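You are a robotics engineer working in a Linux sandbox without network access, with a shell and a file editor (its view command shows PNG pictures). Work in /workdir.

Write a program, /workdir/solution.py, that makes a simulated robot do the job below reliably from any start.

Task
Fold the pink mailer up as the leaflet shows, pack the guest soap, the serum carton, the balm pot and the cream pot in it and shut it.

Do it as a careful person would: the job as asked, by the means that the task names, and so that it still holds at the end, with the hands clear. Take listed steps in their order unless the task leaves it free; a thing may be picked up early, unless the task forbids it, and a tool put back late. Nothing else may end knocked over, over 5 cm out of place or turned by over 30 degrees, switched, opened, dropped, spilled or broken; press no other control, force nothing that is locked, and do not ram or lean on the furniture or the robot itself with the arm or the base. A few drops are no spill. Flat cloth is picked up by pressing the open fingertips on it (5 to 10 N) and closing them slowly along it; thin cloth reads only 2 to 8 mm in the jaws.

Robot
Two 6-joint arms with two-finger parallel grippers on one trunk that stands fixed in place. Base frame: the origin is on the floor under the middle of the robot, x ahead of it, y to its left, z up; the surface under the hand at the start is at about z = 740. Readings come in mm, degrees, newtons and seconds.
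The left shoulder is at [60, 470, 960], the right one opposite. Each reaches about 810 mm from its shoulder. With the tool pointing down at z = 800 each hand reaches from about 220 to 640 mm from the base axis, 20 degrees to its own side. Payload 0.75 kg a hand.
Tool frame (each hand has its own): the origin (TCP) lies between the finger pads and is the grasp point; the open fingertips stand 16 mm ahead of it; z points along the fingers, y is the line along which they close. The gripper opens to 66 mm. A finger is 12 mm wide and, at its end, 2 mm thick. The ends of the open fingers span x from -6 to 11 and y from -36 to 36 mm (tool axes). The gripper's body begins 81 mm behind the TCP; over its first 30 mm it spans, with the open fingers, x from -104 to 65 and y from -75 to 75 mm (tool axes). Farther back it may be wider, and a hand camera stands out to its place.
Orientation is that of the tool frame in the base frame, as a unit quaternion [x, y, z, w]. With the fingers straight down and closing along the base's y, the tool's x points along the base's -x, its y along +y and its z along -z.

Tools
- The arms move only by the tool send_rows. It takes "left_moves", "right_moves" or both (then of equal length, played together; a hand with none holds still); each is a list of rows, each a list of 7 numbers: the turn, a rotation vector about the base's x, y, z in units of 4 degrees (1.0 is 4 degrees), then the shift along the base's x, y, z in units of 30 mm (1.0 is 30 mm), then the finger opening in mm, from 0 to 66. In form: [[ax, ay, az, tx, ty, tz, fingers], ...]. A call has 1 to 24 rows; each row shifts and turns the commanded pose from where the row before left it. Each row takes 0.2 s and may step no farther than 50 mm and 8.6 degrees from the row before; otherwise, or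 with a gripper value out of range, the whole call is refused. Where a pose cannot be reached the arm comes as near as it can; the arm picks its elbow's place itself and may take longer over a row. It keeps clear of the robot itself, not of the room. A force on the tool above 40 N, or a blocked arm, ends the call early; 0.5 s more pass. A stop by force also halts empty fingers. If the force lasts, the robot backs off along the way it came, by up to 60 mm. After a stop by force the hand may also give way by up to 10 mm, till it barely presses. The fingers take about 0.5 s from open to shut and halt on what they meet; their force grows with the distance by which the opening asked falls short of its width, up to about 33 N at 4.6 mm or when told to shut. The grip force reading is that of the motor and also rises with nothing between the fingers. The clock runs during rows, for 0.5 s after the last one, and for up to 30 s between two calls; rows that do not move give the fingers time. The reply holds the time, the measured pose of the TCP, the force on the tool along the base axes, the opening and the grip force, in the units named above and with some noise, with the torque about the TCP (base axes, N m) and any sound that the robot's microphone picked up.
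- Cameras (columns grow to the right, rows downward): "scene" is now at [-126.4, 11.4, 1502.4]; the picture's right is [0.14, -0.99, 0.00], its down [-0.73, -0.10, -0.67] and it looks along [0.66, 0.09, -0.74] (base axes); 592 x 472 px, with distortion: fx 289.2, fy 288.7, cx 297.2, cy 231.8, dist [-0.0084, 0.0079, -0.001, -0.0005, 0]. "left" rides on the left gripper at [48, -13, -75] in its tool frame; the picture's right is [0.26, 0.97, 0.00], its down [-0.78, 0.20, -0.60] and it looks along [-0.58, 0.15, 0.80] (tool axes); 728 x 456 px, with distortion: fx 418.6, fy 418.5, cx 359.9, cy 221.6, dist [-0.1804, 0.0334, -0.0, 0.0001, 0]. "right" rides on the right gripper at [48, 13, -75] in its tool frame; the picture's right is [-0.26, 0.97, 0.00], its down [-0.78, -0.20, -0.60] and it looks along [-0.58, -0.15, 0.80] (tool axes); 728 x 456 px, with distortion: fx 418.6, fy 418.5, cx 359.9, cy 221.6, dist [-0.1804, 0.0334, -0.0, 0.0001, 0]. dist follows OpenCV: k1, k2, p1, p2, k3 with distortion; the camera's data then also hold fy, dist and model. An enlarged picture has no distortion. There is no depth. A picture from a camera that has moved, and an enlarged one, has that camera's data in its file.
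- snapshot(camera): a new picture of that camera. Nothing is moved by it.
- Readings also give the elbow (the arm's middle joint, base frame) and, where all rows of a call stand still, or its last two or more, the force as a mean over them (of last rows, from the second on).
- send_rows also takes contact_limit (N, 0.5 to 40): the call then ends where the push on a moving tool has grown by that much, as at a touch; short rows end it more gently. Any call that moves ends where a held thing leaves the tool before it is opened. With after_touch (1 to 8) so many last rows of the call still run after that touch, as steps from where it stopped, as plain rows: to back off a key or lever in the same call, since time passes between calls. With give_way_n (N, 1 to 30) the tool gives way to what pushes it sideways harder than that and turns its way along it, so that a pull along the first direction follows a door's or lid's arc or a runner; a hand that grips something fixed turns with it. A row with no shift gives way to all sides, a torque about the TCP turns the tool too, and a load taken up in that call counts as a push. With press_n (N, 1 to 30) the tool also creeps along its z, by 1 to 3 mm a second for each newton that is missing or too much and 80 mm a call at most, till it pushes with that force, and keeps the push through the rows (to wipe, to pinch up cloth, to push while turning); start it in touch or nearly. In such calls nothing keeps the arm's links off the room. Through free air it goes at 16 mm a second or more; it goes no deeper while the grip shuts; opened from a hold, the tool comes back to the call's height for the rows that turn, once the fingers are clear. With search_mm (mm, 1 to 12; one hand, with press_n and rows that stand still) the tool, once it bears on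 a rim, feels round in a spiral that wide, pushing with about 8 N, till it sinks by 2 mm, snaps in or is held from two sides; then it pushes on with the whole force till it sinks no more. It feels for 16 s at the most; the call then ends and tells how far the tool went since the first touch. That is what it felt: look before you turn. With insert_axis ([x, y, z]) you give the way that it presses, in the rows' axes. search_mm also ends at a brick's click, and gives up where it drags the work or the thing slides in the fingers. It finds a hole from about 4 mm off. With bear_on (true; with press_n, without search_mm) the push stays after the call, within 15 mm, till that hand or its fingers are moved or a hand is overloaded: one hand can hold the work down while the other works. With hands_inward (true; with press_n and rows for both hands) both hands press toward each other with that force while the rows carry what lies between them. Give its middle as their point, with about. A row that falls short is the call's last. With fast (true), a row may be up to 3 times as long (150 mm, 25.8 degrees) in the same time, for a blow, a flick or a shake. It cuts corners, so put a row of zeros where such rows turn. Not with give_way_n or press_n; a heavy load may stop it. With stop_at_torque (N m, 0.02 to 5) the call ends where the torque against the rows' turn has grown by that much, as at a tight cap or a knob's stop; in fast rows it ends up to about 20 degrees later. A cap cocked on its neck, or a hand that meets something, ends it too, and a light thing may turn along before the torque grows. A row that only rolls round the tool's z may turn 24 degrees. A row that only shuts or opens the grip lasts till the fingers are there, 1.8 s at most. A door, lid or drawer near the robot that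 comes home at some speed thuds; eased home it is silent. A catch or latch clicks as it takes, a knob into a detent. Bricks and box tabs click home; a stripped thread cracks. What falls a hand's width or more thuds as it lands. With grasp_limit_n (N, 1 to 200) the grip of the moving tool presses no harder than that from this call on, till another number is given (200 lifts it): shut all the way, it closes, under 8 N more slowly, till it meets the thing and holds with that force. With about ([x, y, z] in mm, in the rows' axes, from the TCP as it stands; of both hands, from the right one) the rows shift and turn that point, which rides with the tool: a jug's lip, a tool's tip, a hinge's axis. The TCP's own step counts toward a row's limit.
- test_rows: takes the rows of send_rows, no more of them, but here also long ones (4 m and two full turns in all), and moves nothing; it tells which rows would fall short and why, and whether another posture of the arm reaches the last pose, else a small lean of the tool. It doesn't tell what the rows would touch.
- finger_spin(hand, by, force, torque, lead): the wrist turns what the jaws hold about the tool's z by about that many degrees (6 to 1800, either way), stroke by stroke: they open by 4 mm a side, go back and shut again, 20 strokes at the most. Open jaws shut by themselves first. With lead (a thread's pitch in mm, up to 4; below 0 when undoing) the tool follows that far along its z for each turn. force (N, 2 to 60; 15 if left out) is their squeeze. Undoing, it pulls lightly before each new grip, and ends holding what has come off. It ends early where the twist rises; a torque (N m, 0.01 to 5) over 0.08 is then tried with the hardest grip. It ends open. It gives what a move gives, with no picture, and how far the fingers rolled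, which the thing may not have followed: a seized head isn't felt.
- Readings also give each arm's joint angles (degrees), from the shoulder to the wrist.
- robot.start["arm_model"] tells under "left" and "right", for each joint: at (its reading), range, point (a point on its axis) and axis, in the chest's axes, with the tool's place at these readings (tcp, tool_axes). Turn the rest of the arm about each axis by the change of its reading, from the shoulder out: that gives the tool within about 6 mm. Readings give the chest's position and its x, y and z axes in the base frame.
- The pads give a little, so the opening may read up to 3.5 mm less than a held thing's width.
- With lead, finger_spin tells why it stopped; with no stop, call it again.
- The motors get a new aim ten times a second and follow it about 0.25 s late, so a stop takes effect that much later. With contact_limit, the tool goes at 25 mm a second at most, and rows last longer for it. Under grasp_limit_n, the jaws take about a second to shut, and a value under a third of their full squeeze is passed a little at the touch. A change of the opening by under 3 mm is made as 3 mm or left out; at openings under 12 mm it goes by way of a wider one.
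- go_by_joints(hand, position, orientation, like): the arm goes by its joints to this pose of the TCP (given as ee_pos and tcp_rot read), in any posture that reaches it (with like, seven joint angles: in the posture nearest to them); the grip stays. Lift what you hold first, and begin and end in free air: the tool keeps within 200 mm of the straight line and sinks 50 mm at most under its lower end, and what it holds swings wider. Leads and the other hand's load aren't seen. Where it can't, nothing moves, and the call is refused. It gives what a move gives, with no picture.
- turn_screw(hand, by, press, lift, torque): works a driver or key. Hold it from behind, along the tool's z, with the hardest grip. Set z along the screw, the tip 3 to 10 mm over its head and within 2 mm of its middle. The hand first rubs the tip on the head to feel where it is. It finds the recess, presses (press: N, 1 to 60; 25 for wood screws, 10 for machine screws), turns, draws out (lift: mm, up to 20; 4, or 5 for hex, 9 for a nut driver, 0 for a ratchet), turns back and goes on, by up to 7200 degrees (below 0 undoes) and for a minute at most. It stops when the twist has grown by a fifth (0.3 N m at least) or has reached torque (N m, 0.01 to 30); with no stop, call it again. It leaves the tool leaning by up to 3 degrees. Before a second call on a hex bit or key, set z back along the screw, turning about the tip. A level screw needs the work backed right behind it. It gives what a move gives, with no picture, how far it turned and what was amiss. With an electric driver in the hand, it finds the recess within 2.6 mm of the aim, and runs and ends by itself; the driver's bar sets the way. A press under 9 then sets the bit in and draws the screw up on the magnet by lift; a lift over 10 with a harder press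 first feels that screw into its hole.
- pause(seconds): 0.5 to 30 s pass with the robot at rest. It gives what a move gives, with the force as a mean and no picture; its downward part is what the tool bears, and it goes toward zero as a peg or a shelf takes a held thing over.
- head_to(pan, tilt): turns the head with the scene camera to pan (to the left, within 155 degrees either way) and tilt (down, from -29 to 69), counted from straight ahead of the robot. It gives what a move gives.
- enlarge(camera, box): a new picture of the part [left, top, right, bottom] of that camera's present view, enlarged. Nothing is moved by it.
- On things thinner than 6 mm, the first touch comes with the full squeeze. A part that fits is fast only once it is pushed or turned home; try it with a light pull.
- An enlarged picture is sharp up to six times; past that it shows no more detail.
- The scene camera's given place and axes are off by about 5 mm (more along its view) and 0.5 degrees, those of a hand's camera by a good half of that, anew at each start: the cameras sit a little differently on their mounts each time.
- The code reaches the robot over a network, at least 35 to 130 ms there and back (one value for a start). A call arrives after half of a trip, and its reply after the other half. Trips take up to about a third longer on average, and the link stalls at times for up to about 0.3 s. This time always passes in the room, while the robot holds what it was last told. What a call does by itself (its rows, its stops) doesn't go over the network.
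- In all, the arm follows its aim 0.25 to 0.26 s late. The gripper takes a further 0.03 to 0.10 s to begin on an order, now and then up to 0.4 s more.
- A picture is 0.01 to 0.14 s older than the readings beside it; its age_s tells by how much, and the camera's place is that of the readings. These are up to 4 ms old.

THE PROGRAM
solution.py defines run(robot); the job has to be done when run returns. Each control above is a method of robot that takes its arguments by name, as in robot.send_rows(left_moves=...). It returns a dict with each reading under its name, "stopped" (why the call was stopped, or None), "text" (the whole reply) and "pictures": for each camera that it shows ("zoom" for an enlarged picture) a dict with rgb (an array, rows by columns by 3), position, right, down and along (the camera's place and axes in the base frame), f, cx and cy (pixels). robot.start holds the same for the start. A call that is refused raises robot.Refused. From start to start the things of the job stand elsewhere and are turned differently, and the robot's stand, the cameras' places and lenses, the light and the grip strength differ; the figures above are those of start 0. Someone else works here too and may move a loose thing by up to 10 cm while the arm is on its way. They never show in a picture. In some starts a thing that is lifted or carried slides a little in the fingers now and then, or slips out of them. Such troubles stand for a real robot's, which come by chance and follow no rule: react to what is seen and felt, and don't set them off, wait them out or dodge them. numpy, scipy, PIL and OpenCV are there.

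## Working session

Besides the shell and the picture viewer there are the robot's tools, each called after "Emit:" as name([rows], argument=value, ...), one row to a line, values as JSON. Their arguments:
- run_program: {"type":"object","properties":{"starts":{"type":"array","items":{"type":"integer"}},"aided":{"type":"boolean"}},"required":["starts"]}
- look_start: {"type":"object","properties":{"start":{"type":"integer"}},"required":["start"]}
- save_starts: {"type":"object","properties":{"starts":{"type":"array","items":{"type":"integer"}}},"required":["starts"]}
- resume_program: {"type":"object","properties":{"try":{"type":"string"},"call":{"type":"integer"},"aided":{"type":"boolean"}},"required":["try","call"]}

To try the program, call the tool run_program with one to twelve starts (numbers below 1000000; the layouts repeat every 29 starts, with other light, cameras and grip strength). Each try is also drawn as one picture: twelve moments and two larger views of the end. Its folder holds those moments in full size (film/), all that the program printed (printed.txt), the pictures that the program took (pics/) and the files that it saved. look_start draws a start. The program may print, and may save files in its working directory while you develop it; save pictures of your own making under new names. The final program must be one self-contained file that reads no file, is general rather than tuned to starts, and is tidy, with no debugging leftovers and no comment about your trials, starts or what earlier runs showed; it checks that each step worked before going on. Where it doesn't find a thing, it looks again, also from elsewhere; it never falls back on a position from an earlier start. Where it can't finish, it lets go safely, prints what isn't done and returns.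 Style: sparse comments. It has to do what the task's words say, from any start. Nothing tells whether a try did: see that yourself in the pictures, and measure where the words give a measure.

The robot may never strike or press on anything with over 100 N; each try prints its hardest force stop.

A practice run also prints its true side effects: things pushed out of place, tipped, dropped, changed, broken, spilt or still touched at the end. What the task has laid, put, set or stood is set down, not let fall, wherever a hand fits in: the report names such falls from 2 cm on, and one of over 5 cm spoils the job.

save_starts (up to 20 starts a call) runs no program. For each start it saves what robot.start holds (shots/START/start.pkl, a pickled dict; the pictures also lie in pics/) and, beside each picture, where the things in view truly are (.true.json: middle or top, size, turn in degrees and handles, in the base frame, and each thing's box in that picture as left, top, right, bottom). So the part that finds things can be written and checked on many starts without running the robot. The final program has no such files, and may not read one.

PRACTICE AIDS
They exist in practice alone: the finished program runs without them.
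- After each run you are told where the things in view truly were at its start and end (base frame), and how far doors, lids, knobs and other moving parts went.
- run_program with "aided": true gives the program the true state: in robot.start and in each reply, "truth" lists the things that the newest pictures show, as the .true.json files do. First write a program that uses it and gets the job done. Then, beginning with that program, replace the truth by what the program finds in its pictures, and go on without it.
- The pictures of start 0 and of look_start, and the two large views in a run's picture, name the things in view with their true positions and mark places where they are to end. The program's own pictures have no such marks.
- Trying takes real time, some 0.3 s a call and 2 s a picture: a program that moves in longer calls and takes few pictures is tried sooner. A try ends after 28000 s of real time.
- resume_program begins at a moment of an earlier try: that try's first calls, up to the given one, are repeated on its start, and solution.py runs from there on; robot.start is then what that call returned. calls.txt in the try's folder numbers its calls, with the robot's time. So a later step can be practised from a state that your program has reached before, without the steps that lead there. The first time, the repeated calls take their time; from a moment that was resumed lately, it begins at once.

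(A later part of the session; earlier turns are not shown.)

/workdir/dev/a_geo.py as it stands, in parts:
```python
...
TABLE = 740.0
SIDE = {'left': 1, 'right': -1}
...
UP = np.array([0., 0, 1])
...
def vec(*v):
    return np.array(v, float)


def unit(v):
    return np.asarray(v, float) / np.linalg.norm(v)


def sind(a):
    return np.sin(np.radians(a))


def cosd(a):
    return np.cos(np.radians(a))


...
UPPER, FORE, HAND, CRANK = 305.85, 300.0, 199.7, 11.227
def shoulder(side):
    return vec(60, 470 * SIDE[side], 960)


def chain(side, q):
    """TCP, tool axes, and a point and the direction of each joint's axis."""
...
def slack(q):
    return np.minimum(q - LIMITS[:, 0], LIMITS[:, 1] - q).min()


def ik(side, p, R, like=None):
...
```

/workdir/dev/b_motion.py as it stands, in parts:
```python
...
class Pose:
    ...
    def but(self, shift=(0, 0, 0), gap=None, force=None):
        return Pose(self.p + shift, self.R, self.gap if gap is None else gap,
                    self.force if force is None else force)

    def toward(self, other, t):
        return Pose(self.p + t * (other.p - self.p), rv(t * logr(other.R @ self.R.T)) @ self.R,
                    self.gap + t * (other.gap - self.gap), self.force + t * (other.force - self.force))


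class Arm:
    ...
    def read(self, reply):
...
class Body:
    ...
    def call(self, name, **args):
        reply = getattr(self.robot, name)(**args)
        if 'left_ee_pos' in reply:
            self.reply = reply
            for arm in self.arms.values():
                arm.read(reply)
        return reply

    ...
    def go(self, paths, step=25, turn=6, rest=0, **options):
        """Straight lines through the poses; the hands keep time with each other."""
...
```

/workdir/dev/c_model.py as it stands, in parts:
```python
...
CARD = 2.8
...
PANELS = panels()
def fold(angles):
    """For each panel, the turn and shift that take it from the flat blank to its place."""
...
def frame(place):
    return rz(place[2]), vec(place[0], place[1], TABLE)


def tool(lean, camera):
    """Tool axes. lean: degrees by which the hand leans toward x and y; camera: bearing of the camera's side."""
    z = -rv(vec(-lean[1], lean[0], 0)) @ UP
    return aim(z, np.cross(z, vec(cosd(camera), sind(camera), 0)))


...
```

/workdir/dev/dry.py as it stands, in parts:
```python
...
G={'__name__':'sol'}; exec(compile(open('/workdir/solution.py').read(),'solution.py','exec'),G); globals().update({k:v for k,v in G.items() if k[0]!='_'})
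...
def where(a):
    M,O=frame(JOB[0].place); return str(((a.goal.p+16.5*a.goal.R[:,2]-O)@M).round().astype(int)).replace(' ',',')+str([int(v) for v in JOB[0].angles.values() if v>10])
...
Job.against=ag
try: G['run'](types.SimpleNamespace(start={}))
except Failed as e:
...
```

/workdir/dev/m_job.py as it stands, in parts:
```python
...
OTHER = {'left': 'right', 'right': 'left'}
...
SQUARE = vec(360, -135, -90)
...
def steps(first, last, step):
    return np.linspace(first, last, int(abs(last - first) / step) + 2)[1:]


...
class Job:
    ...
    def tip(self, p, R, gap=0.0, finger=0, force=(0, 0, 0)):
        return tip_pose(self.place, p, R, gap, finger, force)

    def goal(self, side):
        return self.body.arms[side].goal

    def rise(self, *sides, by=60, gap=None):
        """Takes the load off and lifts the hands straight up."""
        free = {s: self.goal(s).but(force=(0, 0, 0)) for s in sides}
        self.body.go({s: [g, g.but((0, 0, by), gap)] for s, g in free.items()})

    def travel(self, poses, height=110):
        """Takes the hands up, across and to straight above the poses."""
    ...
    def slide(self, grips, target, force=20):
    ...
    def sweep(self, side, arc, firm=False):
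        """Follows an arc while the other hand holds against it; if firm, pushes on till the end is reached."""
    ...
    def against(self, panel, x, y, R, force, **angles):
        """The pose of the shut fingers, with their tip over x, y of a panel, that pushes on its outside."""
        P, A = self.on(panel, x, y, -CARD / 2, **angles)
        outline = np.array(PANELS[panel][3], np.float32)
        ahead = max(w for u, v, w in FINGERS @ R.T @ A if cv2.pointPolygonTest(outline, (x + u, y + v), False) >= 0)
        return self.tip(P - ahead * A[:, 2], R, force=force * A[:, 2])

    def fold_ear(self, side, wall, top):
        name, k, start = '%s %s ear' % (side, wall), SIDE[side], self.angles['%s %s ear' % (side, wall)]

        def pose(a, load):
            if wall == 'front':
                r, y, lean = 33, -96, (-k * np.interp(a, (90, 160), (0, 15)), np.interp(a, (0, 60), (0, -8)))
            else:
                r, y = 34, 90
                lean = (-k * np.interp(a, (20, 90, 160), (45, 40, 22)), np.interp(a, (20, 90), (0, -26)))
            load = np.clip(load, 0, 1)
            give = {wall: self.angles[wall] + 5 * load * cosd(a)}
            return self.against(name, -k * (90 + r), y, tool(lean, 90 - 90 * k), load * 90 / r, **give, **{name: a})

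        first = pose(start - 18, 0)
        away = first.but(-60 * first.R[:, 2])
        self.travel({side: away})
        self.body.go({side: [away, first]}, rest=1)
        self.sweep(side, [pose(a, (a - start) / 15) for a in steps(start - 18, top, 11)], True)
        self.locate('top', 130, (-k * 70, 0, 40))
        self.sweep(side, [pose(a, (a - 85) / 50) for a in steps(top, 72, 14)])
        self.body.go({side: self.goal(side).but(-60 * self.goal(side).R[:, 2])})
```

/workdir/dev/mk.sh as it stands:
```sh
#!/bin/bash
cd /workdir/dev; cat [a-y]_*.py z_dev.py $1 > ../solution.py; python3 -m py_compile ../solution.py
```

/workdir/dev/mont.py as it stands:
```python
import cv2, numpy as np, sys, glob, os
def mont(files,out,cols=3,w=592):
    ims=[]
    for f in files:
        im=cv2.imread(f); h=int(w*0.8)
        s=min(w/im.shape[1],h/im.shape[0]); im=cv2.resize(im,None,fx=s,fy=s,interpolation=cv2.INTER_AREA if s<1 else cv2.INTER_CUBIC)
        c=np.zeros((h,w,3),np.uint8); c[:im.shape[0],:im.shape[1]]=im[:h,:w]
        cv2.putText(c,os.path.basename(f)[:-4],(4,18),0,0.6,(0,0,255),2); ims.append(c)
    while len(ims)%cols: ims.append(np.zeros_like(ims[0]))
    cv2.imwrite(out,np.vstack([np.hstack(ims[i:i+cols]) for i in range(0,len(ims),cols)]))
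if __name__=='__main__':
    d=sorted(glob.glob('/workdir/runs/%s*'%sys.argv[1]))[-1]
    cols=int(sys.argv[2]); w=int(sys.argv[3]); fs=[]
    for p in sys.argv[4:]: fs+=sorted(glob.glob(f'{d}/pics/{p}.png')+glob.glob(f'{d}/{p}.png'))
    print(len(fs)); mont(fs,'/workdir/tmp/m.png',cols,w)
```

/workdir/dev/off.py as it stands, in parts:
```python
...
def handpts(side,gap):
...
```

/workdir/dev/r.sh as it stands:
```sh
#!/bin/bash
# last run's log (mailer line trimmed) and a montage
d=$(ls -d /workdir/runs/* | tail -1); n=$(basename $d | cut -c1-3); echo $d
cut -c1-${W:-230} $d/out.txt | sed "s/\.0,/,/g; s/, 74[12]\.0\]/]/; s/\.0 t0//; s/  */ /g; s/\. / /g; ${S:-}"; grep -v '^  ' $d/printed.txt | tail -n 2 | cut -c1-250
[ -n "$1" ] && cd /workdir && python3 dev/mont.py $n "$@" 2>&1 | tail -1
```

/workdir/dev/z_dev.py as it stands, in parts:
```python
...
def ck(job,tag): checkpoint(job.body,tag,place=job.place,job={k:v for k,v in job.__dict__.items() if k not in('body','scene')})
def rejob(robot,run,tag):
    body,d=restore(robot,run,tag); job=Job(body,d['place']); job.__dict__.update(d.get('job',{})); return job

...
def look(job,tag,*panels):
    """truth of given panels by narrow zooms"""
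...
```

```bash
cd /workdir && ls runs | tail -8 && ls runs/043_start24 runs/043_start24/v && cat runs/043_start24/out.txt | cut -c1-250
```

```text
036_start24
037_start24
038_start24
039_start24
040_start24
041_start24
042_start24
043_start24
runs/043_start24:
calls.txt
ck_b2.pkl
film
film.png
out.txt
pics
printed.txt
solution.py
v

runs/043_start24/v:
124_held.png
132_130.png
134_slid.png
138_top.png
141_b2.png
124 held Lfrontear=-34 front=87 back=3.5 Rfrontear=-34 | [385.0, -113.0, 742.0] -121.0 t0 l: miss[-1.   1.4 -0.3] F[ 3.  4. 18.] g0 r: miss[-0.6  3.   0. ] F[ 1. -1. -2.] g0
      {'back': 3.5, 'lid': -0.5}
132 130 tuckflap=2.9 Lfrontear=-34 lid=9 Rlidwing=0.8 front=87 | [384.0, -112.0, 742.0] -121.0 t0 l: miss[-1.1  0.9 -0.3] F[ 0.  0. 18.] g0 r: miss[ 1.7 -1.6 -2.3] F[-1.  2.  1.] g50
134 slid Lbackear=-7 back=141 lid=6 Lfrontear=-34 front=87 tuckflap=1.1 | [384.0, -112.0, 741.0] -121.0 t0 l: miss[-1.4  1.1 -0.3] F[ 1. -4. 15.] g0 r: miss[ -3.5 -20.3   4.9] F[ 6. -1. 12.] g0
138 top back=154 lid=-2.2 Lbackear=-44 Lfrontear=-34 front=86 tuckflap=1.1 | [384.0, -112.0, 741.0] -121.0 t0 l: miss[-1.2  1.4 -0.3] F[ 1. -3. 17.] g0 r: miss[ -3.7 -12.8  10.1] F[-1.  8. 28.] g0
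141 b2 Lfrontear=-34 back=87 Lbackear=-22 lid=0.6 Rbackear=-22 | [378.0, -110.0, 742.0] -123.0 t0 l: miss[-0.   0.4 -0.4] F[ 1.  2. 21.] g0 r: miss[-0.3  1.5 -1.1] F[-4.  3. -1.] g50
      {'back': 87.0, 'lid': 0.6, 'front': 86.3, 'left back ear': -22.3}
== checkpoint b2 call 142
```

View /workdir/runs/043_start24/v/141_b2.png

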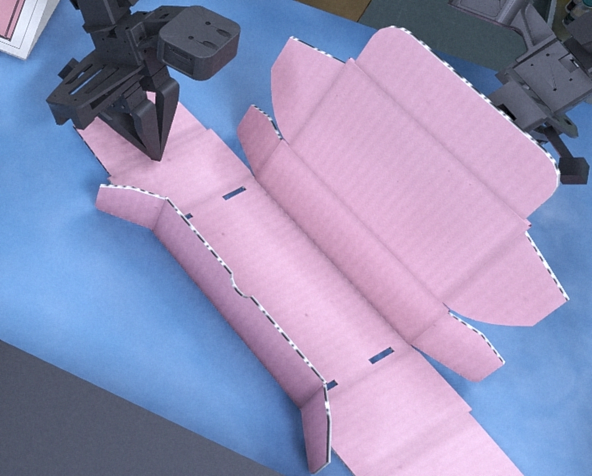

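```bash
cd /workdir/dev && cat > opt.py <<'E'
# offline: fast clearance of hands against panels, each other, plate, table, reach
from off import *
from scipy.optimize import differential_evolution
def _edges(o):
    h=cv2.convexHull(np.array(o,np.float32))[:,0].astype(float); d=np.roll(h,-1,0)-h; n=np.c_[d[:,1],-d[:,0]]; n/=np.linalg.norm(n,axis=1)[:,None]
    if ((h.mean(0)-h[0])@n[0])>0: n=-n
    return n,(n*h).sum(1)
EDG={n:_edges(p[3]) for n,p in PANELS.items()}
_HP={}
def hp(side,gap):
    k=(side,round(gap/2)*2)
    if k not in _HP:
        d=handpts(side,k[1]); F=d.pop('finger'); d={n:(v if n!='motor' else v[::3]) for n,v in d.items()}
        d['f+']=F[F[:,1]>=0]; d['f-']=F[F[:,1]<=0]
        _HP[k]=(np.vstack(list(d.values())),np.concatenate([[n]*len(v) for n,v in d.items()]))
    return _HP[k]
def boxes(side,gap):
    c=-13*SIDE[side]; g=gap/2
    return np.array([[-20,20,-75,75,-97,-73],[-32,32,-35,35,-215,-97],[-110,-62,-22,22,-133,-87],[-62,-20,-15,15,-125,-100],[25,66,c-12,c+12,-98,-76],
      [-27,27,-g-26,g+26,-73,-35],[-19,19,-g-20,g+20,-35,-10],[-11,11,-g-11,g+11,-10,16]],float)
def clear(poses,place,angles,skip=(),fm=6):
    """dict of margins (mm); skip: panels that fingers may touch"""
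    M,O=frame(place); F=fold(angles); out={}; W={}
    for s,p in poses.items():
        P,L=hp(s,p.gap); P=p.p+P@p.R.T; q=ik(s,p.p,p.R); w=np.linalg.norm(p.p-HAND*p.R[:,2]-shoulder(s))
        out[s[0]+'W']=(604-w)*.7
        if q is not None:
            out[s[0]+'slack']=slack(q); out[s[0]+'q5']=abs(q[4])*.8
            _,_,J,A=chain(s,q); E,Wr=J[2],J[3]; a=unit(np.cross(A[3],UP)); b=np.cross(A[3],a)
            u=np.arange(0,360,60.)[:,None]; fo=(Wr+(E-Wr)*np.linspace(0,1,16)[:,None,None]+28*(cosd(u)*a+sind(u)*b)).reshape(-1,3)
            P=np.vstack([P,fo]); L=np.r_[L,['fore']*len(fo)]
        W[s]=P; fin=(L=='f+')|(L=='f-')
        out[s[0]+'plate']=np.maximum(P[:,0]-170,P[:,2]-850).min()*.8; out[s[0]+'table']=P[~fin,2].min()-TABLE
        Q=(P-O)@M
        for n,(R,t) in F.items():
            V=(Q-t)@R; d=np.maximum(np.abs(V[:,2]-1.4)-1.4,(V[:,:2]@EDG[n][0].T-EDG[n][1]).max(1))
            flat=np.abs(R[2,2])>.995 and (R@vec(*PANELS[n][3][0],0)+t)[2]<8
            if n in skip or s[0]+':'+n in skip or flat: d=np.where(fin,99,d)
            else: d=d+fm*fin
            i=d.argmin(); out[f'{s[0]}.{L[i]}/{n}']=d[i]
    if len(W)==2:
        d=[]
        for s in W:
            o=poses[OTHER[s]]; V=(W[s]-o.p)@o.R; B=boxes(OTHER[s],o.gap)
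            d.append(np.maximum(B[:,None,0::2]-V,V-B[:,None,1::2]).max(2).min())
        out['hands']=min(d)
    return out
def worst(seq,place,n=6):
    S={}
    for i,(poses,angles,skip) in enumerate(seq):
        for k,v in clear(poses,place,angles,skip).items():
            if k not in S or v<S[k][0]: S[k]=(v,i)
    return sorted((v,k,i) for k,(v,i) in S.items())[:n]
def show(seq,place,n=7): return ' '.join(f'{k}={v:.0f}@{i}' for v,k,i in worst(seq,place,n))
_F=[None]
def _cost(x):
    f,place,pen=_F[0]
    try: w=worst(f(x),place,3)
    except Exception: return 99
    return -min(w[0][0],25)-.1*min(w[2][0],30)+(pen(x) if pen else 0)
def best(f,bounds,place,pen=None,it=25,pop=8,seed=0):
    import multiprocessing as mp
    _F[0]=(f,place,pen)
    with mp.Pool() as pool: r=differential_evolution(_cost,bounds,maxiter=it,popsize=pop,seed=seed,polish=False,workers=pool.map,updating='deferred',tol=0)
    print(r.x.round(0),show(f(r.x),place)); return r.x
def job_at(place,**angles):
    j=Job(None,place); j.angles.update({k.replace('_',' '):v for k,v in angles.items()}); return j
E
nproc; cat > t5.py <<'E'
from opt import *
import time
j=job_at(SQUARE,front=86,back=87)
for s,k in SIDE.items():
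  for c in range(0,360,30):
    t=time.time(); print(s,c,show([({s:j.tip((-k*50,0,CARD),tool((-k*25,-13),c))},j.angles,())],SQUARE,4),round(time.time()-t,3))
E
OMP_NUM_THREADS=1 python3 t5.py
```

```text
2
left 0 l.rail/left wing=4@0 l.rail/left front ear=7@0 l.rail/lid=7@0 l.rail/front=8@0 0.02
left 30 lslack=-4@0 l.rail/left wing=5@0 l.rail/front=13@0 l.d405/left front ear=15@0 0.003
left 60 l.cube/left wing=12@0 l.cube/lid=12@0 l.d405/left front ear=14@0 l.f+/front=15@0 0.007
left 90 l.cube/left wing=15@0 l.cube/lid=16@0 lslack=17@0 l.rail/left front ear=18@0 0.006
left 120 l.rail/left front ear=2@0 l.rail/front=12@0 lslack=17@0 l.cube/left wing=22@0 0.006
left 150 l.rail/left front ear=2@0 l.rail/front=9@0 l.rail/lid=9@0 l.rail/left wing=12@0 0.006
left 180 l.rail/left wing=4@0 l.rail/left front ear=7@0 l.rail/lid=7@0 l.rail/front=8@0 0.006
left 210 l.cube/left front ear=5@0 l.rail/left wing=5@0 l.cube/front=11@0 l.d405/lid=17@0 0.004
left 240 l.d405/lid=-1@0 l.d405/left wing=-0@0 l.d405/tuck=1@0 l.cube/left front ear=8@0 0.006
left 270 l.d405/left wing=-1@0 l.d405/lid=-0@0 l.cube/front=15@0 l.cube/left front ear=17@0 0.009
left 300 l.d405/left wing=-1@0 l.rail/left front ear=2@0 l.rail/front=12@0 lslack=17@0 0.006
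left 330 l.rail/left front ear=2@0 l.rail/front=9@0 l.rail/lid=9@0 l.rail/left wing=12@0 0.006
right 0 r.rail/right wing=4@0 r.rail/right front ear=7@0 r.rail/lid=7@0 r.rail/front=8@0 0.008
right 30 r.rail/right front ear=2@0 rslack=4@0 r.rail/front=9@0 rq5=9@0 0.006
right 60 r.rail/right front ear=2@0 rq5=9@0 r.rail/front=12@0 rslack=13@0 0.003
right 90 rq5=9@0 r.cube/right wing=15@0 r.cube/lid=16@0 r.rail/right front ear=18@0 0.003
right 120 rq5=9@0 r.cube/lid=12@0 r.cube/right wing=12@0 r.d405/right front ear=14@0 0.006
right 150 r.rail/right wing=5@0 rq5=9@0 r.rail/front=13@0 r.d405/right front ear=15@0 0.009
right 180 r.rail/right wing=4@0 r.rail/right front ear=7@0 r.rail/lid=7@0 r.rail/front=8@0 0.006
right 210 r.rail/right front ear=2@0 r.rail/front=9@0 rq5=9@0 r.rail/lid=9@0 0.012
right 240 r.d405/right wing=-1@0 r.rail/right front ear=2@0 rq5=9@0 r.rail/front=12@0 0.006
right 270 r.d405/right wing=-1@0 r.d405/lid=-0@0 rq5=9@0 r.cube/front=15@0 0.003
right 300 r.d405/lid=-1@0 r.d405/right wing=-0@0 r.d405/tuck=1@0 r.cube/right front ear=8@0 0.008
right 330 r.cube/right front ear=5@0 r.rail/right wing=5@0 rq5=9@0 r.cube/front=11@0 0.007
```

```bash
cd /workdir/dev && sed -i "s/out\[s\[0\]+'q5'\]=abs(q\[4\])\*.8/out[s[0]+'q5']=abs(q[4])*1.2/" opt.py && cat > t5.py <<'E'
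from opt import *
def ear(j,side,wall,x,hold):
    name,k='%s %s ear'%(side,wall),SIDE[side]; seq=[]
    for a in (-52,-20,10,40,70,100,130,163):
        r,y=(33,-96) if wall=='front' else (34,90)
        lean=(-k*np.interp(a,(0,90,163),x[0:3]),np.interp(a,(0,90,163),x[3:6]))
        p=j.against(name,-k*(90+r),y,tool(lean,90-k*x[6]),0,**{name:a})
        seq.append(({side:p,OTHER[side]:hold},{**j.angles,name:a},(side[0]+':'+name,)))
    return seq
if __name__=='__main__':
  for place in (SQUARE,vec(370,-20,-90)):
    j=job_at(place,front=86,back=87,left_back_ear=-22,right_back_ear=-22,left_front_ear=-34,right_front_ear=-34)
    for side,k in SIDE.items():
        print(place,side)
        h=best(lambda x:[({OTHER[side]:j.tip((k*25,x[0],CARD),tool((k*x[1],x[2]),90+k*x[3]))},j.angles,())],[(-15,15),(22,32),(-20,10),(-40,40)],place,it=10,pop=5)
        hold=j.tip((k*25,h[0],CARD),tool((k*h[1],h[2]),90+k*h[3]))
        for wall,x in (('front',(0,0,15,0,-8,-8,-90)),('back',(45,40,22,0,-26,-26,-90))):
            print('  ',wall,show(ear(j,side,wall,x,hold),place))
E
OMP_NUM_THREADS=1 python3 t5.py
```

```text
[ 360. -135.  -90.] left
[-10.  28.  -9.   6.] r.rail/right front ear=15@0 r.cube/lid=16@0 r.cube/right wing=16@0 r.f-/front=17@0 rq5=20@0 r.cube/back=23@0 r.cube/right back ear=23@0
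   front l.f-/front=9@7 hands=11@5 r.rail/right front ear=15@0 r.cube/lid=16@0 r.cube/right wing=16@0 r.f-/front=17@0 lslack=17@5
   back l.rail/lid=-1@7 l.rail/left wing=-1@7 lq5=3@5 l.rail/tuck=4@7 hands=10@7 lslack=11@0 l.rail/front=12@7
[ 360. -135.  -90.] right
[  3.  30. -15.  -4.] lslack=15@0 l.rail/left front ear=15@0 l.cube/left wing=15@0 l.cube/lid=15@0 l.motor/front=16@0 l.cube/back=18@0 l.cube/left back ear=21@0
   front r.f+/front=9@7 hands=12@5 lslack=15@0 l.rail/left front ear=15@0 l.cube/left wing=15@0 l.cube/lid=15@0 l.motor/front=16@0
   back r.rail/lid=-1@7 r.rail/right wing=-1@7 r.rail/tuck=4@7 rq5=5@7 rslack=6@4 r.rail/front=12@7 r.rail/right front ear=12@6
[370. -20. -90.] left
[ -5.  23. -12.   8.] r.cube/lid=16@0 r.cube/right wing=16@0 r.rail/right front ear=17@0 r.f-/front=18@0 rq5=20@0 r.cube/right back ear=29@0 r.cube/back=30@0
   front l.f-/front=9@7 hands=10@4 r.cube/lid=16@0 r.cube/right wing=16@0 r.rail/right front ear=17@0 r.f-/front=18@0 l.f+/front=19@1
   back lslack=-4@4 l.rail/lid=-1@7 l.rail/left wing=-1@7 lq5=3@6 l.rail/tuck=4@7 hands=10@7 l.rail/front=12@7
[370. -20. -90.] right
[ -6.  24. -11.   4.] l.rail/left front ear=15@0 l.rail/front=17@0 l.cube/left wing=17@0 l.cube/lid=17@0 lq5=24@0 l.cube/back=26@0 l.cube/left back ear=28@0
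   front r.f+/front=9@7 hands=9@4 l.rail/left front ear=15@0 l.rail/front=17@0 l.cube/left wing=17@0 l.cube/lid=17@0 r.f-/front=19@1
   back rslack=-1@4 r.rail/lid=-1@7 r.rail/right wing=-1@7 r.rail/tuck=4@7 rq5=7@6 hands=8@7 r.rail/front=12@7
```

```bash
cd /workdir/dev && cat > t5.py <<'E'
from opt import *
def ear(j,side,wall,x,hold):
    name,k='%s %s ear'%(side,wall),SIDE[side]; seq=[]
    for a in (-45,-15,10,35,60,85,110,135,163):
        r,y=(33,-96) if wall=='front' else (34,90)
        lean=(-k*np.interp(a,(20,163),x[0:2]),np.interp(a,(20,163),x[2:4]))
        p=j.against(name,-k*(90+r),y,tool(lean,90+k*np.interp(a,(20,163),x[4:6])),0,**{name:a})
        seq.append(({side:p,OTHER[side]:hold},{**j.angles,name:a},(side[0]+':'+name,)))
    return seq
if __name__=='__main__':
    place=SQUARE
    j=job_at(place,front=86,back=87,left_back_ear=-22,right_back_ear=-22,left_front_ear=-34,right_front_ear=-34)
    for side,k in SIDE.items():
        print(place,side)
        hold=j.tip((k*30,-3,CARD),tool((k*28,-13),90))
        for lo,hi in ((10,170),):
          best(lambda x:ear(j,side,'back',x,hold),[(20,50),(0,35),(-20,20),(-30,0),(lo,hi),(lo,hi)],place,it=25,pop=6)
        best(lambda x:ear(j,side,'front',x,hold),[(0,30),(0,30),(-20,15),(-15,15),(0,180),(0,180)],place,it=15,pop=5)
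E
time OMP_NUM_THREADS=1 python3 t5.py
```

```text
[ 360. -135.  -90.] left
[ 42.  31.  -8. -28.  25.  35.] l.rail/left wing=5@2 lslack=6@2 l.d405/left wing=8@0 lq5=10@6 l.rail/lid=13@8 r.rail/right front ear=15@0 l.f+/back=15@8
[ 7. 12. -6.  2. 13. 81.] l.f-/front=12@8 l.rail/left wing=13@7 l.rail/lid=13@7 l.rail/tuck=14@7 r.rail/right front ear=15@0 lslack=15@8 lplate=15@0
[ 360. -135.  -90.] right
[ 49.  34.  -8. -28.  21.  26.] r.rail/right wing=11@1 r.cube/right wing=11@8 r.d405/right wing=12@0 l.rail/left front ear=15@0 lslack=15@0 r.f-/back=15@8 l.rail/front=15@0
[15.  9. -1. 14. 11. 41.] r.f+/front=13@8 r.rail/lid=14@7 l.rail/left front ear=15@0 r.cube/right wing=15@6 lslack=15@0 rslack=15@2 l.rail/front=15@0
real	1m52.214s
user	3m8.214s
sys	0m11.135s
```

```bash
cd /workdir/dev && python3 - <<'E'
import re
s=open('m_job.py').read()
a=s.index("    def fold_ear(")
s=s[:a]+'''    def fold_ear(self, side, wall, top):
        name, k, start = '%s %s ear' % (side, wall), SIDE[side], self.angles['%s %s ear' % (side, wall)]

        def pose(a, load):
            t, load = np.clip((a - 20) / 140, 0, 1), np.clip(load, 0, 1)
            if wall == 'front':
                r, y, R = 33, -96, tool((-k * 10, 8 * t - 4), 90 + k * (20 + 25 * t))
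            else:
                r, y, R = 42 - 6 * t, 86, tool((-k * (42 - 16 * t), -6 - 20 * t), 90 + k * 28)
            give = {wall: self.angles[wall] + 5 * load * cosd(a)}
            return self.against(name, -k * (90 + r), y, R, load * 90 / r, **give, **{name: a})

        first = pose(start - 18, 0)
        away = first.but(-50 * first.R[:, 2])
        self.travel({side: away.but(frame(self.place)[0] @ vec(-k * 25, -75 * (wall == 'back'), 0))})
        self.body.go({side: [self.goal(side).toward(away, 0).but(frame(self.place)[0] @ vec(0, 75 * (wall == 'back'), 0)), away, first]}, rest=1)
        self.sweep(side, [pose(a, (a - start) / 15) for a in steps(start - 18, top, 11)], True)
        self.locate('top', 130, (-k * 70, 0, 40))
        self.sweep(side, [pose(a, (a - 85) / 50) for a in steps(top, 72, 14)])
        self.body.go({side: self.goal(side).but(-60 * self.goal(side).R[:, 2])})
'''
open('m_job.py','w').write(s)
E
cat > e14.py <<'E'
DRY={'le':{'left front ear':90,'left back ear':90,'front':85,'back':87},'re':{'right front ear':90,'right back ear':90}}
def run(robot):
    job=rejob(robot,'043','b2'); body=job.body; L=job.locate; A=job.angles
    job.rise('left'); body.go({'right':job.goal('right').but(frame(job.place)[0]@vec(200,0,30))}); L('out')
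    job.slide({'left':(-128,-5,tool((-10,-16),135)),'right':(120,0,tool((8,-4),35))},SQUARE); look(job,'turned','front','back'); ck(job,'square')
    for side,k in SIDE.items():
        job.hold(OTHER[side],k*30,-3,(k*28,-13),90); L('held')
        for wall in('back','front'): job.fold_ear(side,wall,163); look(job,side[0]+'e',side+' '+wall+' ear',wall)
        job.rise(OTHER[side],by=90); ck(job,side+'ears')
E
./mk.sh e14.py; OMP_NUM_THREADS=1 python3 dry.py -w
```

```text
out | lslack=16#2 rslack=17#2
turned | lslack=17#2 rq5=24 r.rail/lid=1#[132,,34,,,3][86, 87] r.rail/tuck=5#[129,,17,,89][86, 87] r.d405/tuck=1#[164,,68,,80][86, 87] r.rail/right wing=1#[126,,14,,,3][86, 87] r.motor/right wing=1#[135,,64,,,3][86, 87] r.d405/right wing=9#[135,,64,,,3][86, 87] r.finger/right wing=1#[156,,57,,81][86, 87]
FAILED the right arm cannot reach [ 353. -173.  829.] | rslack=4#6 rq5=21
['run:893', 'hold:676', 'bear:623', 'go:260', 'play:12', 'row:191']
end | 
```

```bash
cd /workdir/dev && cat > t6.py <<'E'
from opt import *
j=job_at(SQUARE,front=86,back=87)
for lean in ((28,-13),(28,-5),(22,-10),(15,-15),(15,-22)):
  for c in (90,60,30):
    p=j.tip((30,-3,CARD),tool(lean,c))
    print(lean,c,[ik('right',p.p+z*UP,p.R)[3:].round(0).tolist() for z in (0,45,90)])
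E
OMP_NUM_THREADS=1 python3 t6.py
```

```text
(28, -13) 90 [[100.0, 13.0, 125.0], [67.0, 14.0, 159.0], [44.0, 19.0, -176.0]]
(28, -13) 60 [[100.0, 13.0, 151.0], [67.0, 14.0, -175.0], [44.0, 19.0, -150.0]]
(28, -13) 30 [[100.0, 13.0, 178.0], [67.0, 14.0, -148.0], [44.0, 19.0, -124.0]]
(28, -5) 90 [[68.0, 21.0, 155.0], [52.0, 25.0, 171.0], [41.0, 30.0, -176.0]]
(28, -5) 60 [[68.0, 21.0, -179.0], [52.0, 25.0, -162.0], [41.0, 30.0, -149.0]]
(28, -5) 30 [[68.0, 21.0, -150.0], [52.0, 25.0, -134.0], [41.0, 30.0, -121.0]]
(22, -10) 90 [[50.0, 13.0, 175.0], [33.0, 19.0, -167.0], [23.0, 26.0, -157.0]]
(22, -10) 60 [[50.0, 13.0, -157.0], [33.0, 19.0, -139.0], [23.0, 26.0, -129.0]]
(22, -10) 30 [[50.0, 13.0, -129.0], [33.0, 19.0, -111.0], [23.0, 26.0, -101.0]]
(15, -15) 90 [[-2.0, 10.0, -130.0], [-1.0, 18.0, -131.0], [-1.0, 26.0, -131.0]]
(15, -15) 60 [[-2.0, 10.0, -101.0], [-1.0, 18.0, -102.0], [-1.0, 26.0, -102.0]]
(15, -15) 30 [[-2.0, 10.0, -73.0], [-1.0, 18.0, -74.0], [-1.0, 26.0, -74.0]]
(15, -22) 90 [[-70.0, 7.0, -60.0], [-33.0, 12.0, -97.0], [-20.0, 20.0, -110.0]]
(15, -22) 60 [[-70.0, 7.0, -30.0], [-33.0, 12.0, -67.0], [-20.0, 20.0, -81.0]]
(15, -22) 30 [[-70.0, 7.0, -3.0], [-33.0, 12.0, -40.0], [-20.0, 20.0, -54.0]]
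```

```bash
cd /workdir/dev && python3 - <<'E'
s=open('m_job.py').read()
a=s.index("    def fold_ear(")
s=s[:a]+'''    def fold_ear(self, side, wall, top):
        name, k, start = '%s %s ear' % (side, wall), SIDE[side], self.angles['%s %s ear' % (side, wall)]
        outward = frame(self.place)[0] @ vec(-k, 0, 0)

        def pose(a, load):
            t, load = np.clip((a - 20) / 140, 0, 1), np.clip(load, 0, 1)
            if wall == 'front':
                r, y, R = 33, -96, tool((-k * 10, 10 * t - 4), 90 + k * (20 + 25 * t))
            else:
                r, y, R = 42 - 6 * t, 86, tool((-k * (42 - 4 * k - 11 * t), -6 - 20 * t), 90 + k * 32)
            give = {wall: self.angles[wall] + 5 * load * cosd(a)}
            return self.against(name, -k * (90 + r), y, R, load * 90 / r, **give, **{name: a})

        first = pose(start - 18, 0)
        away = first.but(30 * outward + 25 * UP)
        self.travel({side: away}, 90)
        self.body.go({side: [away, first]}, rest=1)
        self.sweep(side, [pose(a, (a - start) / 15) for a in steps(start - 18, top, 11)], True)
        self.locate('top', 130, (-k * 70, 0, 40))
        self.sweep(side, [pose(a, (a - 85) / 50) for a in steps(top, 72, 14)])
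        self.body.go({side: self.goal(side).but(50 * outward + 30 * UP)})
'''
open('m_job.py','w').write(s)
s=open('dry.py').read()
s=s.replace("try: G['run']","""_sl,_be,_ri=Job.slide,Job.bear,Job.rise
def sl(self,grips,target,*a,**k):
    def be(*a,**k): r=_be(self,*a,**k); JOB.clear(); return r
    def ri(*a,**k): self.place=target.copy(); JOB[:]=[self]; _ri(self,*a,**k)
    self.bear,self.rise=be,ri; _sl(self,grips,target,*a,**k); del self.bear,self.rise
Job.slide=sl
try: G['run']""")
open('dry.py','w').write(s)
E
cat > e14.py <<'E'
DRY={'lback':{'left back ear':90},'lfront':{'left front ear':90},'rback':{'right back ear':90},'rfront':{'right front ear':90}}
def run(robot):
    job=rejob(robot,'043','b2'); body=job.body; L=job.locate; A=job.angles
    job.rise('left'); body.go({'right':job.goal('right').but(frame(job.place)[0]@vec(260,0,30))}); L('out')
    job.travel({'right':job.tip((215,0,100),tool((8,-4),35))})
    job.slide({'left':(-128,-5,tool((-10,-16),135)),'right':(135,-8,tool((8,-6),35))},SQUARE); look(job,'turned','front','back'); ck(job,'square')
    for side,hold in (('right',(-30,-3,(-28,-13),90)),('left',(45,-3,(14,-12),80))):
        job.hold(OTHER[side],*hold); L('held')
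        for wall in('back','front'): job.fold_ear(side,wall,163); look(job,side[0]+wall,side+' '+wall+' ear',wall)
        if side=='right': job.rise('left',by=90); body.go({'left':job.goal('left').but((0,130,0))})
        ck(job,side+'ears')
E
./mk.sh e14.py; OMP_NUM_THREADS=1 python3 dry.py -w | sed 's/,,*/,/g; s/\]\[[0-9, ]*\]/]/g'
```

```text
out | lslack=16#2 rslack=17#2
turned | rq5=20 r.rail/right wing=6#[135,-8,3] lslack=17#2
held | lslack=15#2
top | rslack=7#6 r.d405/tuck=0#[132,2,74] r.finger/right wing=1#[122,58,70] r.rail/right wing=7#[112,23,32] lslack=15#2
rback | lslack=15#2
top | rq5=25 lslack=15#2
rfront | lslack=15#2
held | lslack=15#2 lq5=20 rq5=16
top | lslack=15#2 lq5=13 l.finger/left wing=5#[-132,92,78] l.rail/left wing=4#[-133,59,31] rq5=16
lback | lslack=22#2 lq5=13 rq5=16
top | lslack=13#2 lq5=16 lplate=22 hands=15#rail-rail[-61,-50,44] rq5=16
lfront | lslack=14#2 rq5=16 hands=19#rail-rail[-65,-47,46]
end | 
```

```bash
cd /workdir/dev && python3 - <<'E'
s=open('e14.py').read()
s=s.replace("ck(job,'square')","body.go({s:job.goal(s).but((0,60*k,0)) for s,k in SIDE.items()}); ck(job,'square')")
open('e14.py','w').write(s)
E
./mk.sh e14.py; OMP_NUM_THREADS=1 python3 dry.py -w | sed 's/,,*/,/g; s/\]\[[0-9, ]*\]/]/g' | grep top
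```

```text
top | rslack=7#6 r.finger/right wing=9#[138,68,73] r.rail/right wing=7#[112,23,32] lslack=15#2
top | rq5=25 lslack=15#2
top | lslack=15#2 lq5=13 l.finger/left wing=5#[-132,92,78] l.rail/left wing=4#[-133,59,31] rq5=16
top | lslack=13#2 lq5=16 lplate=22 hands=15#rail-rail[-61,-50,44] rq5=16
```

Emit:
resume_program(try="043_start24", call=142, aided=true)

```text
start 24: the program ran to its end; ended at 353 s after 65 calls; force stops 0; side effects: gift box is still touched; picture: runs/044_start24/film.png
truly, at the start (base frame, mm): pink mailer middle [257.0, -28.0, 741.0], turned -62.0 degrees; guest soap middle [352.0, 307.0, 758.0], turned 2.0 degrees; pink mailer inside top [261.0, -26.0, 743.0], turned -62.0 degrees; serum carton middle [441.0, 403.0, 759.0], turned -7.0 degrees; balm pot middle [445.0, 307.0, 757.0], turned 8.0 degrees; cream pot middle [351.0, 403.0, 759.0], turned -14.0 degrees; pink mailer back wall middle [333.0, 13.0, 741.0], turned to -0.0 degrees (shut 90.0, open 0.0); pink mailer left back ear middle [277.0, 113.0, 741.0], turned to 0.0 degrees (shut 90.0, open 0.0); pink mailer left outer wall middle [199.0, 80.0, 741.0], turned to -0.0 degrees (shut 90.0, open 0.0); pink mailer lid middle [406.0, 53.0, 741.0], turned to -0.0 degrees (shut 90.0, open 0.0); pink mailer front wall middle [183.0, -69.0, 741.0], turned to 0.0 degrees (shut 90.0, open 0.0); pink mailer left lid wing middle [358.0, 144.0, 741.0], turned to 0.0 degrees (shut 90.0, open 0.0); pink mailer right back ear middle [386.0, -89.0, 741.0], turned to 0.0 degrees (shut 90.0, open 0.0); pink mailer right outer wall middle [316.0, -136.0, 741.0], turned to -0.0 degrees (shut 90.0, open 0.0); pink mailer right lid wing middle [456.0, -38.0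, 741.0], turned to 0.0 degrees (shut 90.0, open 0.0); pink mailer right wall top middle [331.0, -164.0, 741.0], turned to 0.0 degrees (shut 90.0, open 0.0)
truly, at the end (base frame, mm): pink mailer middle [355.0, -138.0, 741.0], turned -91.0 degrees; guest soap middle [352.0, 307.0, 758.0], turned 2.0 degrees; pink mailer inside top [359.0, -138.0, 743.0], turned -91.0 degrees; serum carton middle [441.0, 403.0, 759.0], turned -7.0 degrees; balm pot middle [445.0, 307.0, 757.0], turned 8.0 degrees; cream pot middle [351.0, 403.0, 759.0], turned -14.0 degrees; pink mailer right front ear middle [311.0, -228.0, 776.0], turned to 87.0 degrees (shut 90.0, open 0.0); pink mailer right back ear middle [401.0, -230.0, 777.0], turned to 85.4 degrees (shut 90.0, open 0.0); pink mailer right outer wall middle [354.0, -260.0, 742.0], turned to 0.0 degrees (shut 90.0, open 0.0); pink mailer front wall middle [289.0, -137.0, 768.0], turned to 69.3 degrees (shut 90.0, open 0.0); pink mailer left front ear middle [313.0, -45.0, 776.0], turned to 85.0 degrees (shut 90.0, open 0.0); pink mailer back wall middle [425.0, -138.0, 768.0], turned to 63.9 degrees (shut 90.0, open 0.0); pink mailer left wall top middle [357.0, 17.0, 742.0], turned to 0.4 degrees (shut 90.0, open 0.0); pink mailer right wall top middle [353.0, -292.0, 742.0], turned to 0.6 degrees (shut 90.0, open 0.0); pink mailer left inner wall middle [358.0, 49.0, 742.0], turned to 0.0 degrees (shut 90.0, open 0.0); pink mailer left outer wall middle [357.0, -15.0, 742.0], turned to 0.0 degrees (shut 90.0, open 0.0)
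truly, parts that move: pink mailer back wall turns from 90 (shut) to 0 (open) degrees: -0 at the start, -0 to 153.9 on the way, 63.9 at the end; pink mailer left back ear turns from 90 (shut) to 0 (open) degrees: 0 at the start, -44.4 to 157.8 on the way, 81.6 at the end; pink mailer left outer wall turns from 90 (shut) to 0 (open) degrees: -0 at the start, -0.1 to 0.1 on the way, 0 at the end; pink mailer lid turns from 90 (shut) to 0 (open) degrees: -0 at the start, -2.2 to 9.2 on the way, 0.2 at the end; pink mailer front wall turns from 90 (shut) to 0 (open) degrees: 0 at the start, 0 to 87.3 on the way, 69.3 at the end; pink mailer left lid wing turns from 90 (shut) to 0 (open) degrees: 0 at the start, 0 to 0.3 on the way, 0.3 at the end; pink mailer right back ear turns from 90 (shut) to 0 (open) degrees: 0 at the start, -22.3 to 166.1 on the way, 85.4 at the end; pink mailer right outer wall turns from 90 (shut) to 0 (open) degrees: -0 at the start, -0.1 to 0.2 on the way, 0 at the end
```

```bash
cd /workdir && dev/r.sh 4 400 'v/*'
```

```text
/workdir/runs/044_start24
146 out Lfrontear=-34 Lbackear=-22 front=84 Rbackear=-22 | [377, -110] -123 l: miss[-0 1.4 0.4] F[-0 0 -2.] g0 r: miss[-0.4 -0.2 -0.7] F[-1 3 -1.] g50
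157 turned Rwalltop=0.6 Lfrontear=-34 Rfrontear=-34 Lbackear=-22 Rbackear=-22 | [355, -139] -91 l: miss[-1.8 1.6 -1.3] F[ 1 -0 -1.] g0 r: miss[ 0.7 -1 -2 ] F[ 1 -0 -1.] g0
 {'front': 83.7, 'back': 87.0}
== checkpoint square call 160
166 held front=84 back=82 Lfrontear=-34 Lbackear=-22 Rwalltop=0.6 | [355, -138] -91 l: miss[-0.4 -0.9 -0.4] F[ 2 1 21.] g0 r: miss[ 1.3 0.9 -0.3] F[-2 2 -0.] g0
172 top Rbackear=166 front=84 back=76 Lfrontear=-34 Rwalltop=0.6 Lbackear=-22 | [355, -138] -91 l: miss[-0.7 -1.1 -0.3] F[ 4 4 22.] g0 r: miss[1.1 1.6 1.4] F[ 1 -4 1.] g0
175 rback front=84 back=76 Rwalltop=0.6 Rbackear=85 Lfrontear=-34 Lbackear=-22 | [355, -138] -91 l: miss[-1.1 -1.2 -0.6] F[ 3 -0 22.] g0 r: miss[0.5 2.7 0.8] F[-1 2 -2.] g0
 {'right back ear': 85.4, 'back': 75.6}
182 top Rfrontear=168 front=80 back=76 Rbackear=85 Lfrontear=-34 Lbackear=-22 Rwalltop=0.6 | [355, -138] -91 l: miss[-1.3 -1.1 -0.4] F[ 3 -2 16.] g0 r: miss[-0.3 -3.8 -1.2] F[1 0 1.] g0
185 rfront front=80 back=76 Rfrontear=87 Rwalltop=0.6 Lfrontear=-34 Lbackear=-22 Rbackear=85 | [355, -137] -91 l: miss[-1.2 -1.3 -0.4] F[ 6 3 17.] g0 r: miss[-0.7 2.7 0 ] F[-1 2 -1.] g0
 {'right front ear': 87, 'front': 79.9}
== checkpoint rightears call 187
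193 held Rfrontear=87 Rbackear=85 front=80 back=76 Rwalltop=0.6 | [355, -138] -91 l: miss[-2.3 0.2 -1.2] F[ 2 1 -0.] g0 r: miss[ 1.6 -1.5 -0 ] F[ 1 3 20.] g0
197 top Lbackear=158 Rfrontear=87 back=59 Rbackear=85 front=80 Rwalltop=0.6 | [355, -138] -91 l: miss[-1.9 2.7 0.2] F[-3 -3 2.] g0 r: miss[ 1.6 -1.5 -0 ] F[ 0 2 21.] g0
200 lback Rfrontear=87 Rbackear=85 front=80 Lbackear=82 back=64 Rwalltop=0.6 | [355, -138] -91 l: miss[-0.5 2 0.8] F[ 2 1 -0.] g0 r: miss[ 1.4 -1.4 -0 ] F[ 2 -2 23.] g0
 {'left back ear': 81.6, 'back': 63.9}
204 top Lfrontear=163 Rfrontear=87 front=65 Rbackear=85 back=64 Rwalltop=0.6 Lbackear=82 | [355, -138] -91 l: miss[ 4.8 -10.6 -0.1] F[-4 -1 1.] g0 r: miss[ 1.3 -1.6 -0.1] F[ 1 -3 18.] g0
207 lfront Rfrontear=87 Rbackear=85 front=69 Lfrontear=85 back=64 Rwalltop=0.6 | [355, -138] -91 l: miss[0.5 1.5 1 ] F[ 3 1 -0.] g0 r: miss[ 1.5 -1.4 -0 ] F[-0 0 20.] g0
 {'left front ear': 85, 'front': 69.3}
== checkpoint leftears call 207
12
```

View /workdir/tmp/m.png

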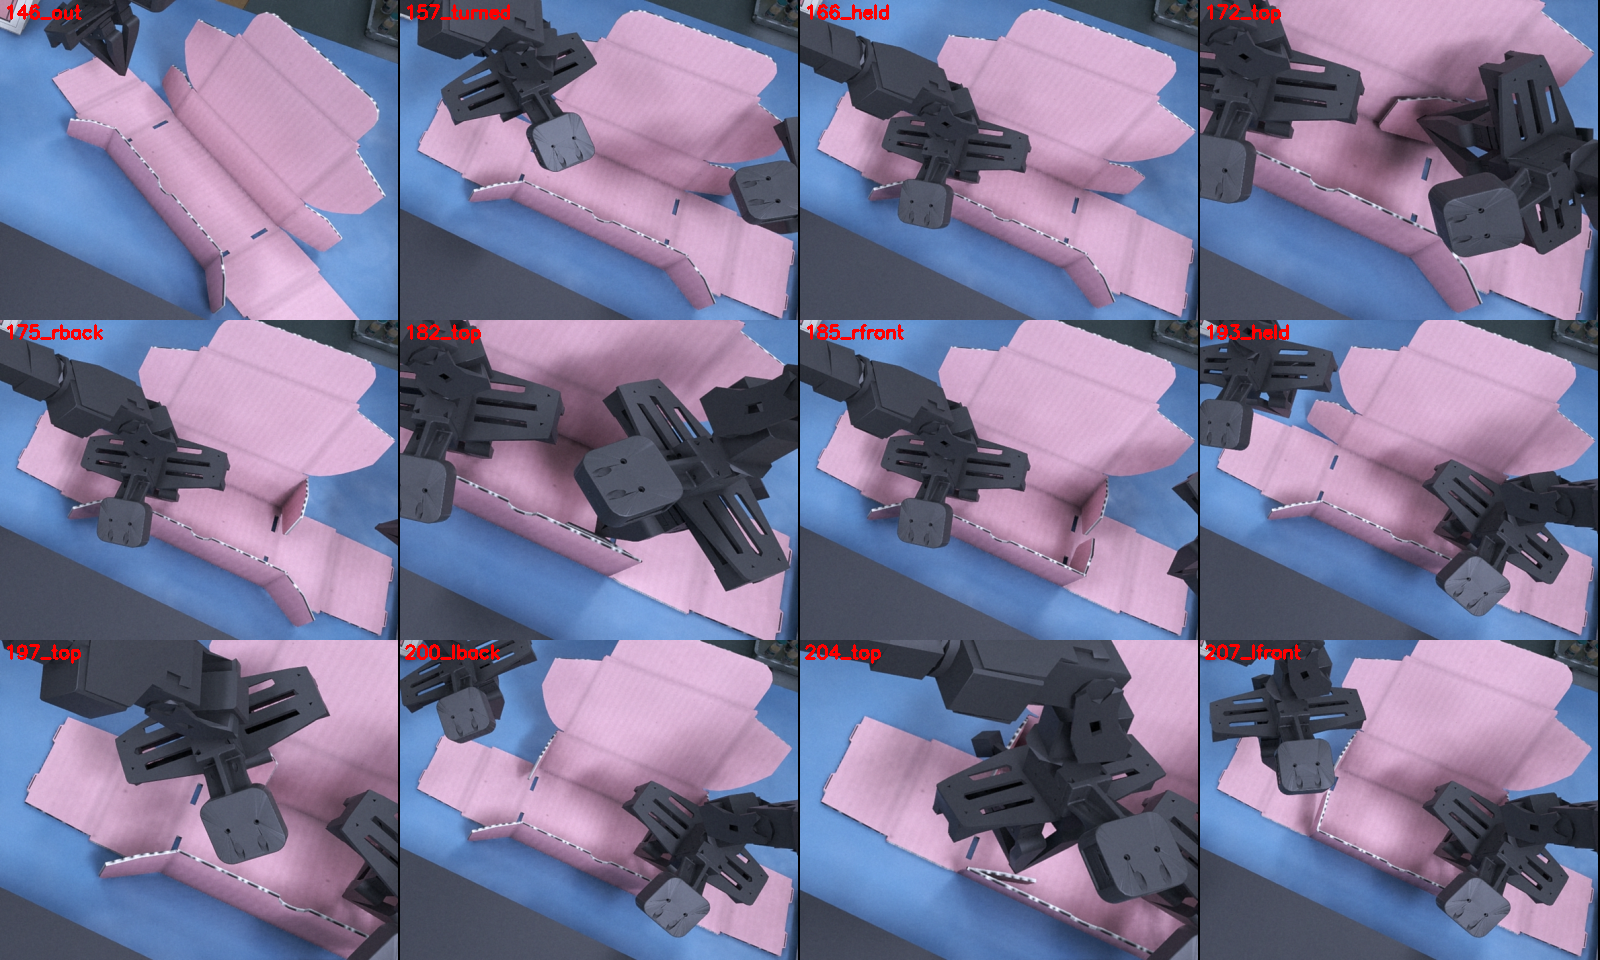

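```bash
cd /workdir
cd dev && cat >> m_job.py <<'E'

    def stand(self, side, wall, top=94):
        """Pushes a wall that its ears have laid back upright again."""
        k = SIDE[side]
        outward = frame(self.place)[0] @ vec(-k, 0, 0)
        if wall == 'front':
            x, y, R = 68, -98, tool((-k * 12, -8), 90 + k * 20)
        else:
            x, y, R = 82, 90, tool((-k * 42, 20), 90 + k * 32)
        arc = [self.against(wall, -k * x, y, R, np.clip((a - 60) / 15, 0, 2), **{wall: a}) for a in steps(40, top, 9)]
        away = arc[0].but(70 * outward + 25 * UP)
        self.travel({side: away}, 90)
        self.body.go({side: [away, arc[0]]}, rest=1)
        self.sweep(side, arc)
        self.locate('top', 130, (-k * 70, 0, 40))
        self.sweep(side, [p.but(force=0 * UP) for p in arc[-2:0:-1]])
        self.body.go({side: self.goal(side).but(70 * outward + 25 * UP)})
E
cat > e15.py <<'E'
DRY={'front':{'front':87},'back':{'back':82}}
def run(robot):
    job=rejob(robot,'044','leftears'); body=job.body; L=job.locate; A=job.angles
    for wall in('front','back'):
        job.stand('left',wall); look(job,wall,'front','back','left back ear','left front ear')
    body.call('pause',seconds=10); look(job,'later','front','back','left back ear','left front ear')
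    ck(job,'stood')
E
./mk.sh e15.py; OMP_NUM_THREADS=1 python3 dry.py -w | sed 's/,,*/,/g; s/\]\[[0-9, ]*\]/]/g'
```

```text
top | lslack=23#2 lplate=0 rq5=15
front | lslack=24#2 lplate=0 rq5=15
FAILED the left arm cannot reach [457. -43. 763.] | lW=18 lslack=1#2
['run:909', 'stand:809', 'go:260', 'play:12', 'row:191']
end | 
```

```bash
cd /workdir/dev && python3 - <<'E'
s=open('m_job.py').read()
s=s.replace("x, y, R = 68, -98, tool((-k * 12, -8), 90 + k * 20)","x, y, R = 68, -98, tool((-k * 10, -6), 270 - k * 20)")
s=s.replace("x, y, R = 82, 90, tool((-k * 42, 20), 90 + k * 32)","x, y, R = 82, 90, tool((-k * 42, 16), 90 + k * 70)")
open('m_job.py','w').write(s)
E
cat > e15.py <<'E'
DRY={'front':{'front':87},'back':{'back':82}}
def run(robot):
    job=rejob(robot,'044','leftears'); body=job.body; L=job.locate; A=job.angles
    job.rise('right',by=90); body.go({'right':job.goal('right').but((0,-150,0))})
    job.hold('left',-30,-3,(-28,-13),90); look(job,'held','front','back')
    for wall in('front','back'):
        job.stand('right',wall); look(job,wall,'front','back','right back ear','right front ear')
    body.call('pause',seconds=10); look(job,'later','front','back','right back ear','right front ear')
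    ck(job,'stood')
E
./mk.sh e15.py; OMP_NUM_THREADS=1 python3 dry.py -w | sed 's/,,*/,/g; s/\]\[[0-9, ]*\]/]/g'
```

```text
held | rslack=15#6 rq5=15 lslack=16#2
top | rslack=23#6 rq5=15 rplate=0 lslack=16#2 l.rail/left front ear=4#[-30,-3,3]
front | rq5=19 rplate=0 lslack=16#2
top | rslack=25#2 rq5=24 r.d405/lid=5#[82,81,28] r.d405/tuck=2#[82,67,34] r.rail/right wing=1#[82,86,24] r.motor/right wing=1#[82,86,24] r.d405/right wing=2#[82,91,19] lslack=16#2 l.cube/lid=9#[-30,-3,3] l.rail/left front ear=10#[-30,-3,3] l.cube/left wing=9#[-30,-3,3]
back | r.d405/tuck=8#[82,67,34] lslack=16#2 l.cube/lid=9#[-30,-3,3] l.rail/left front ear=10#[-30,-3,3] l.cube/left wing=9#[-30,-3,3]
later | 
end | 
```

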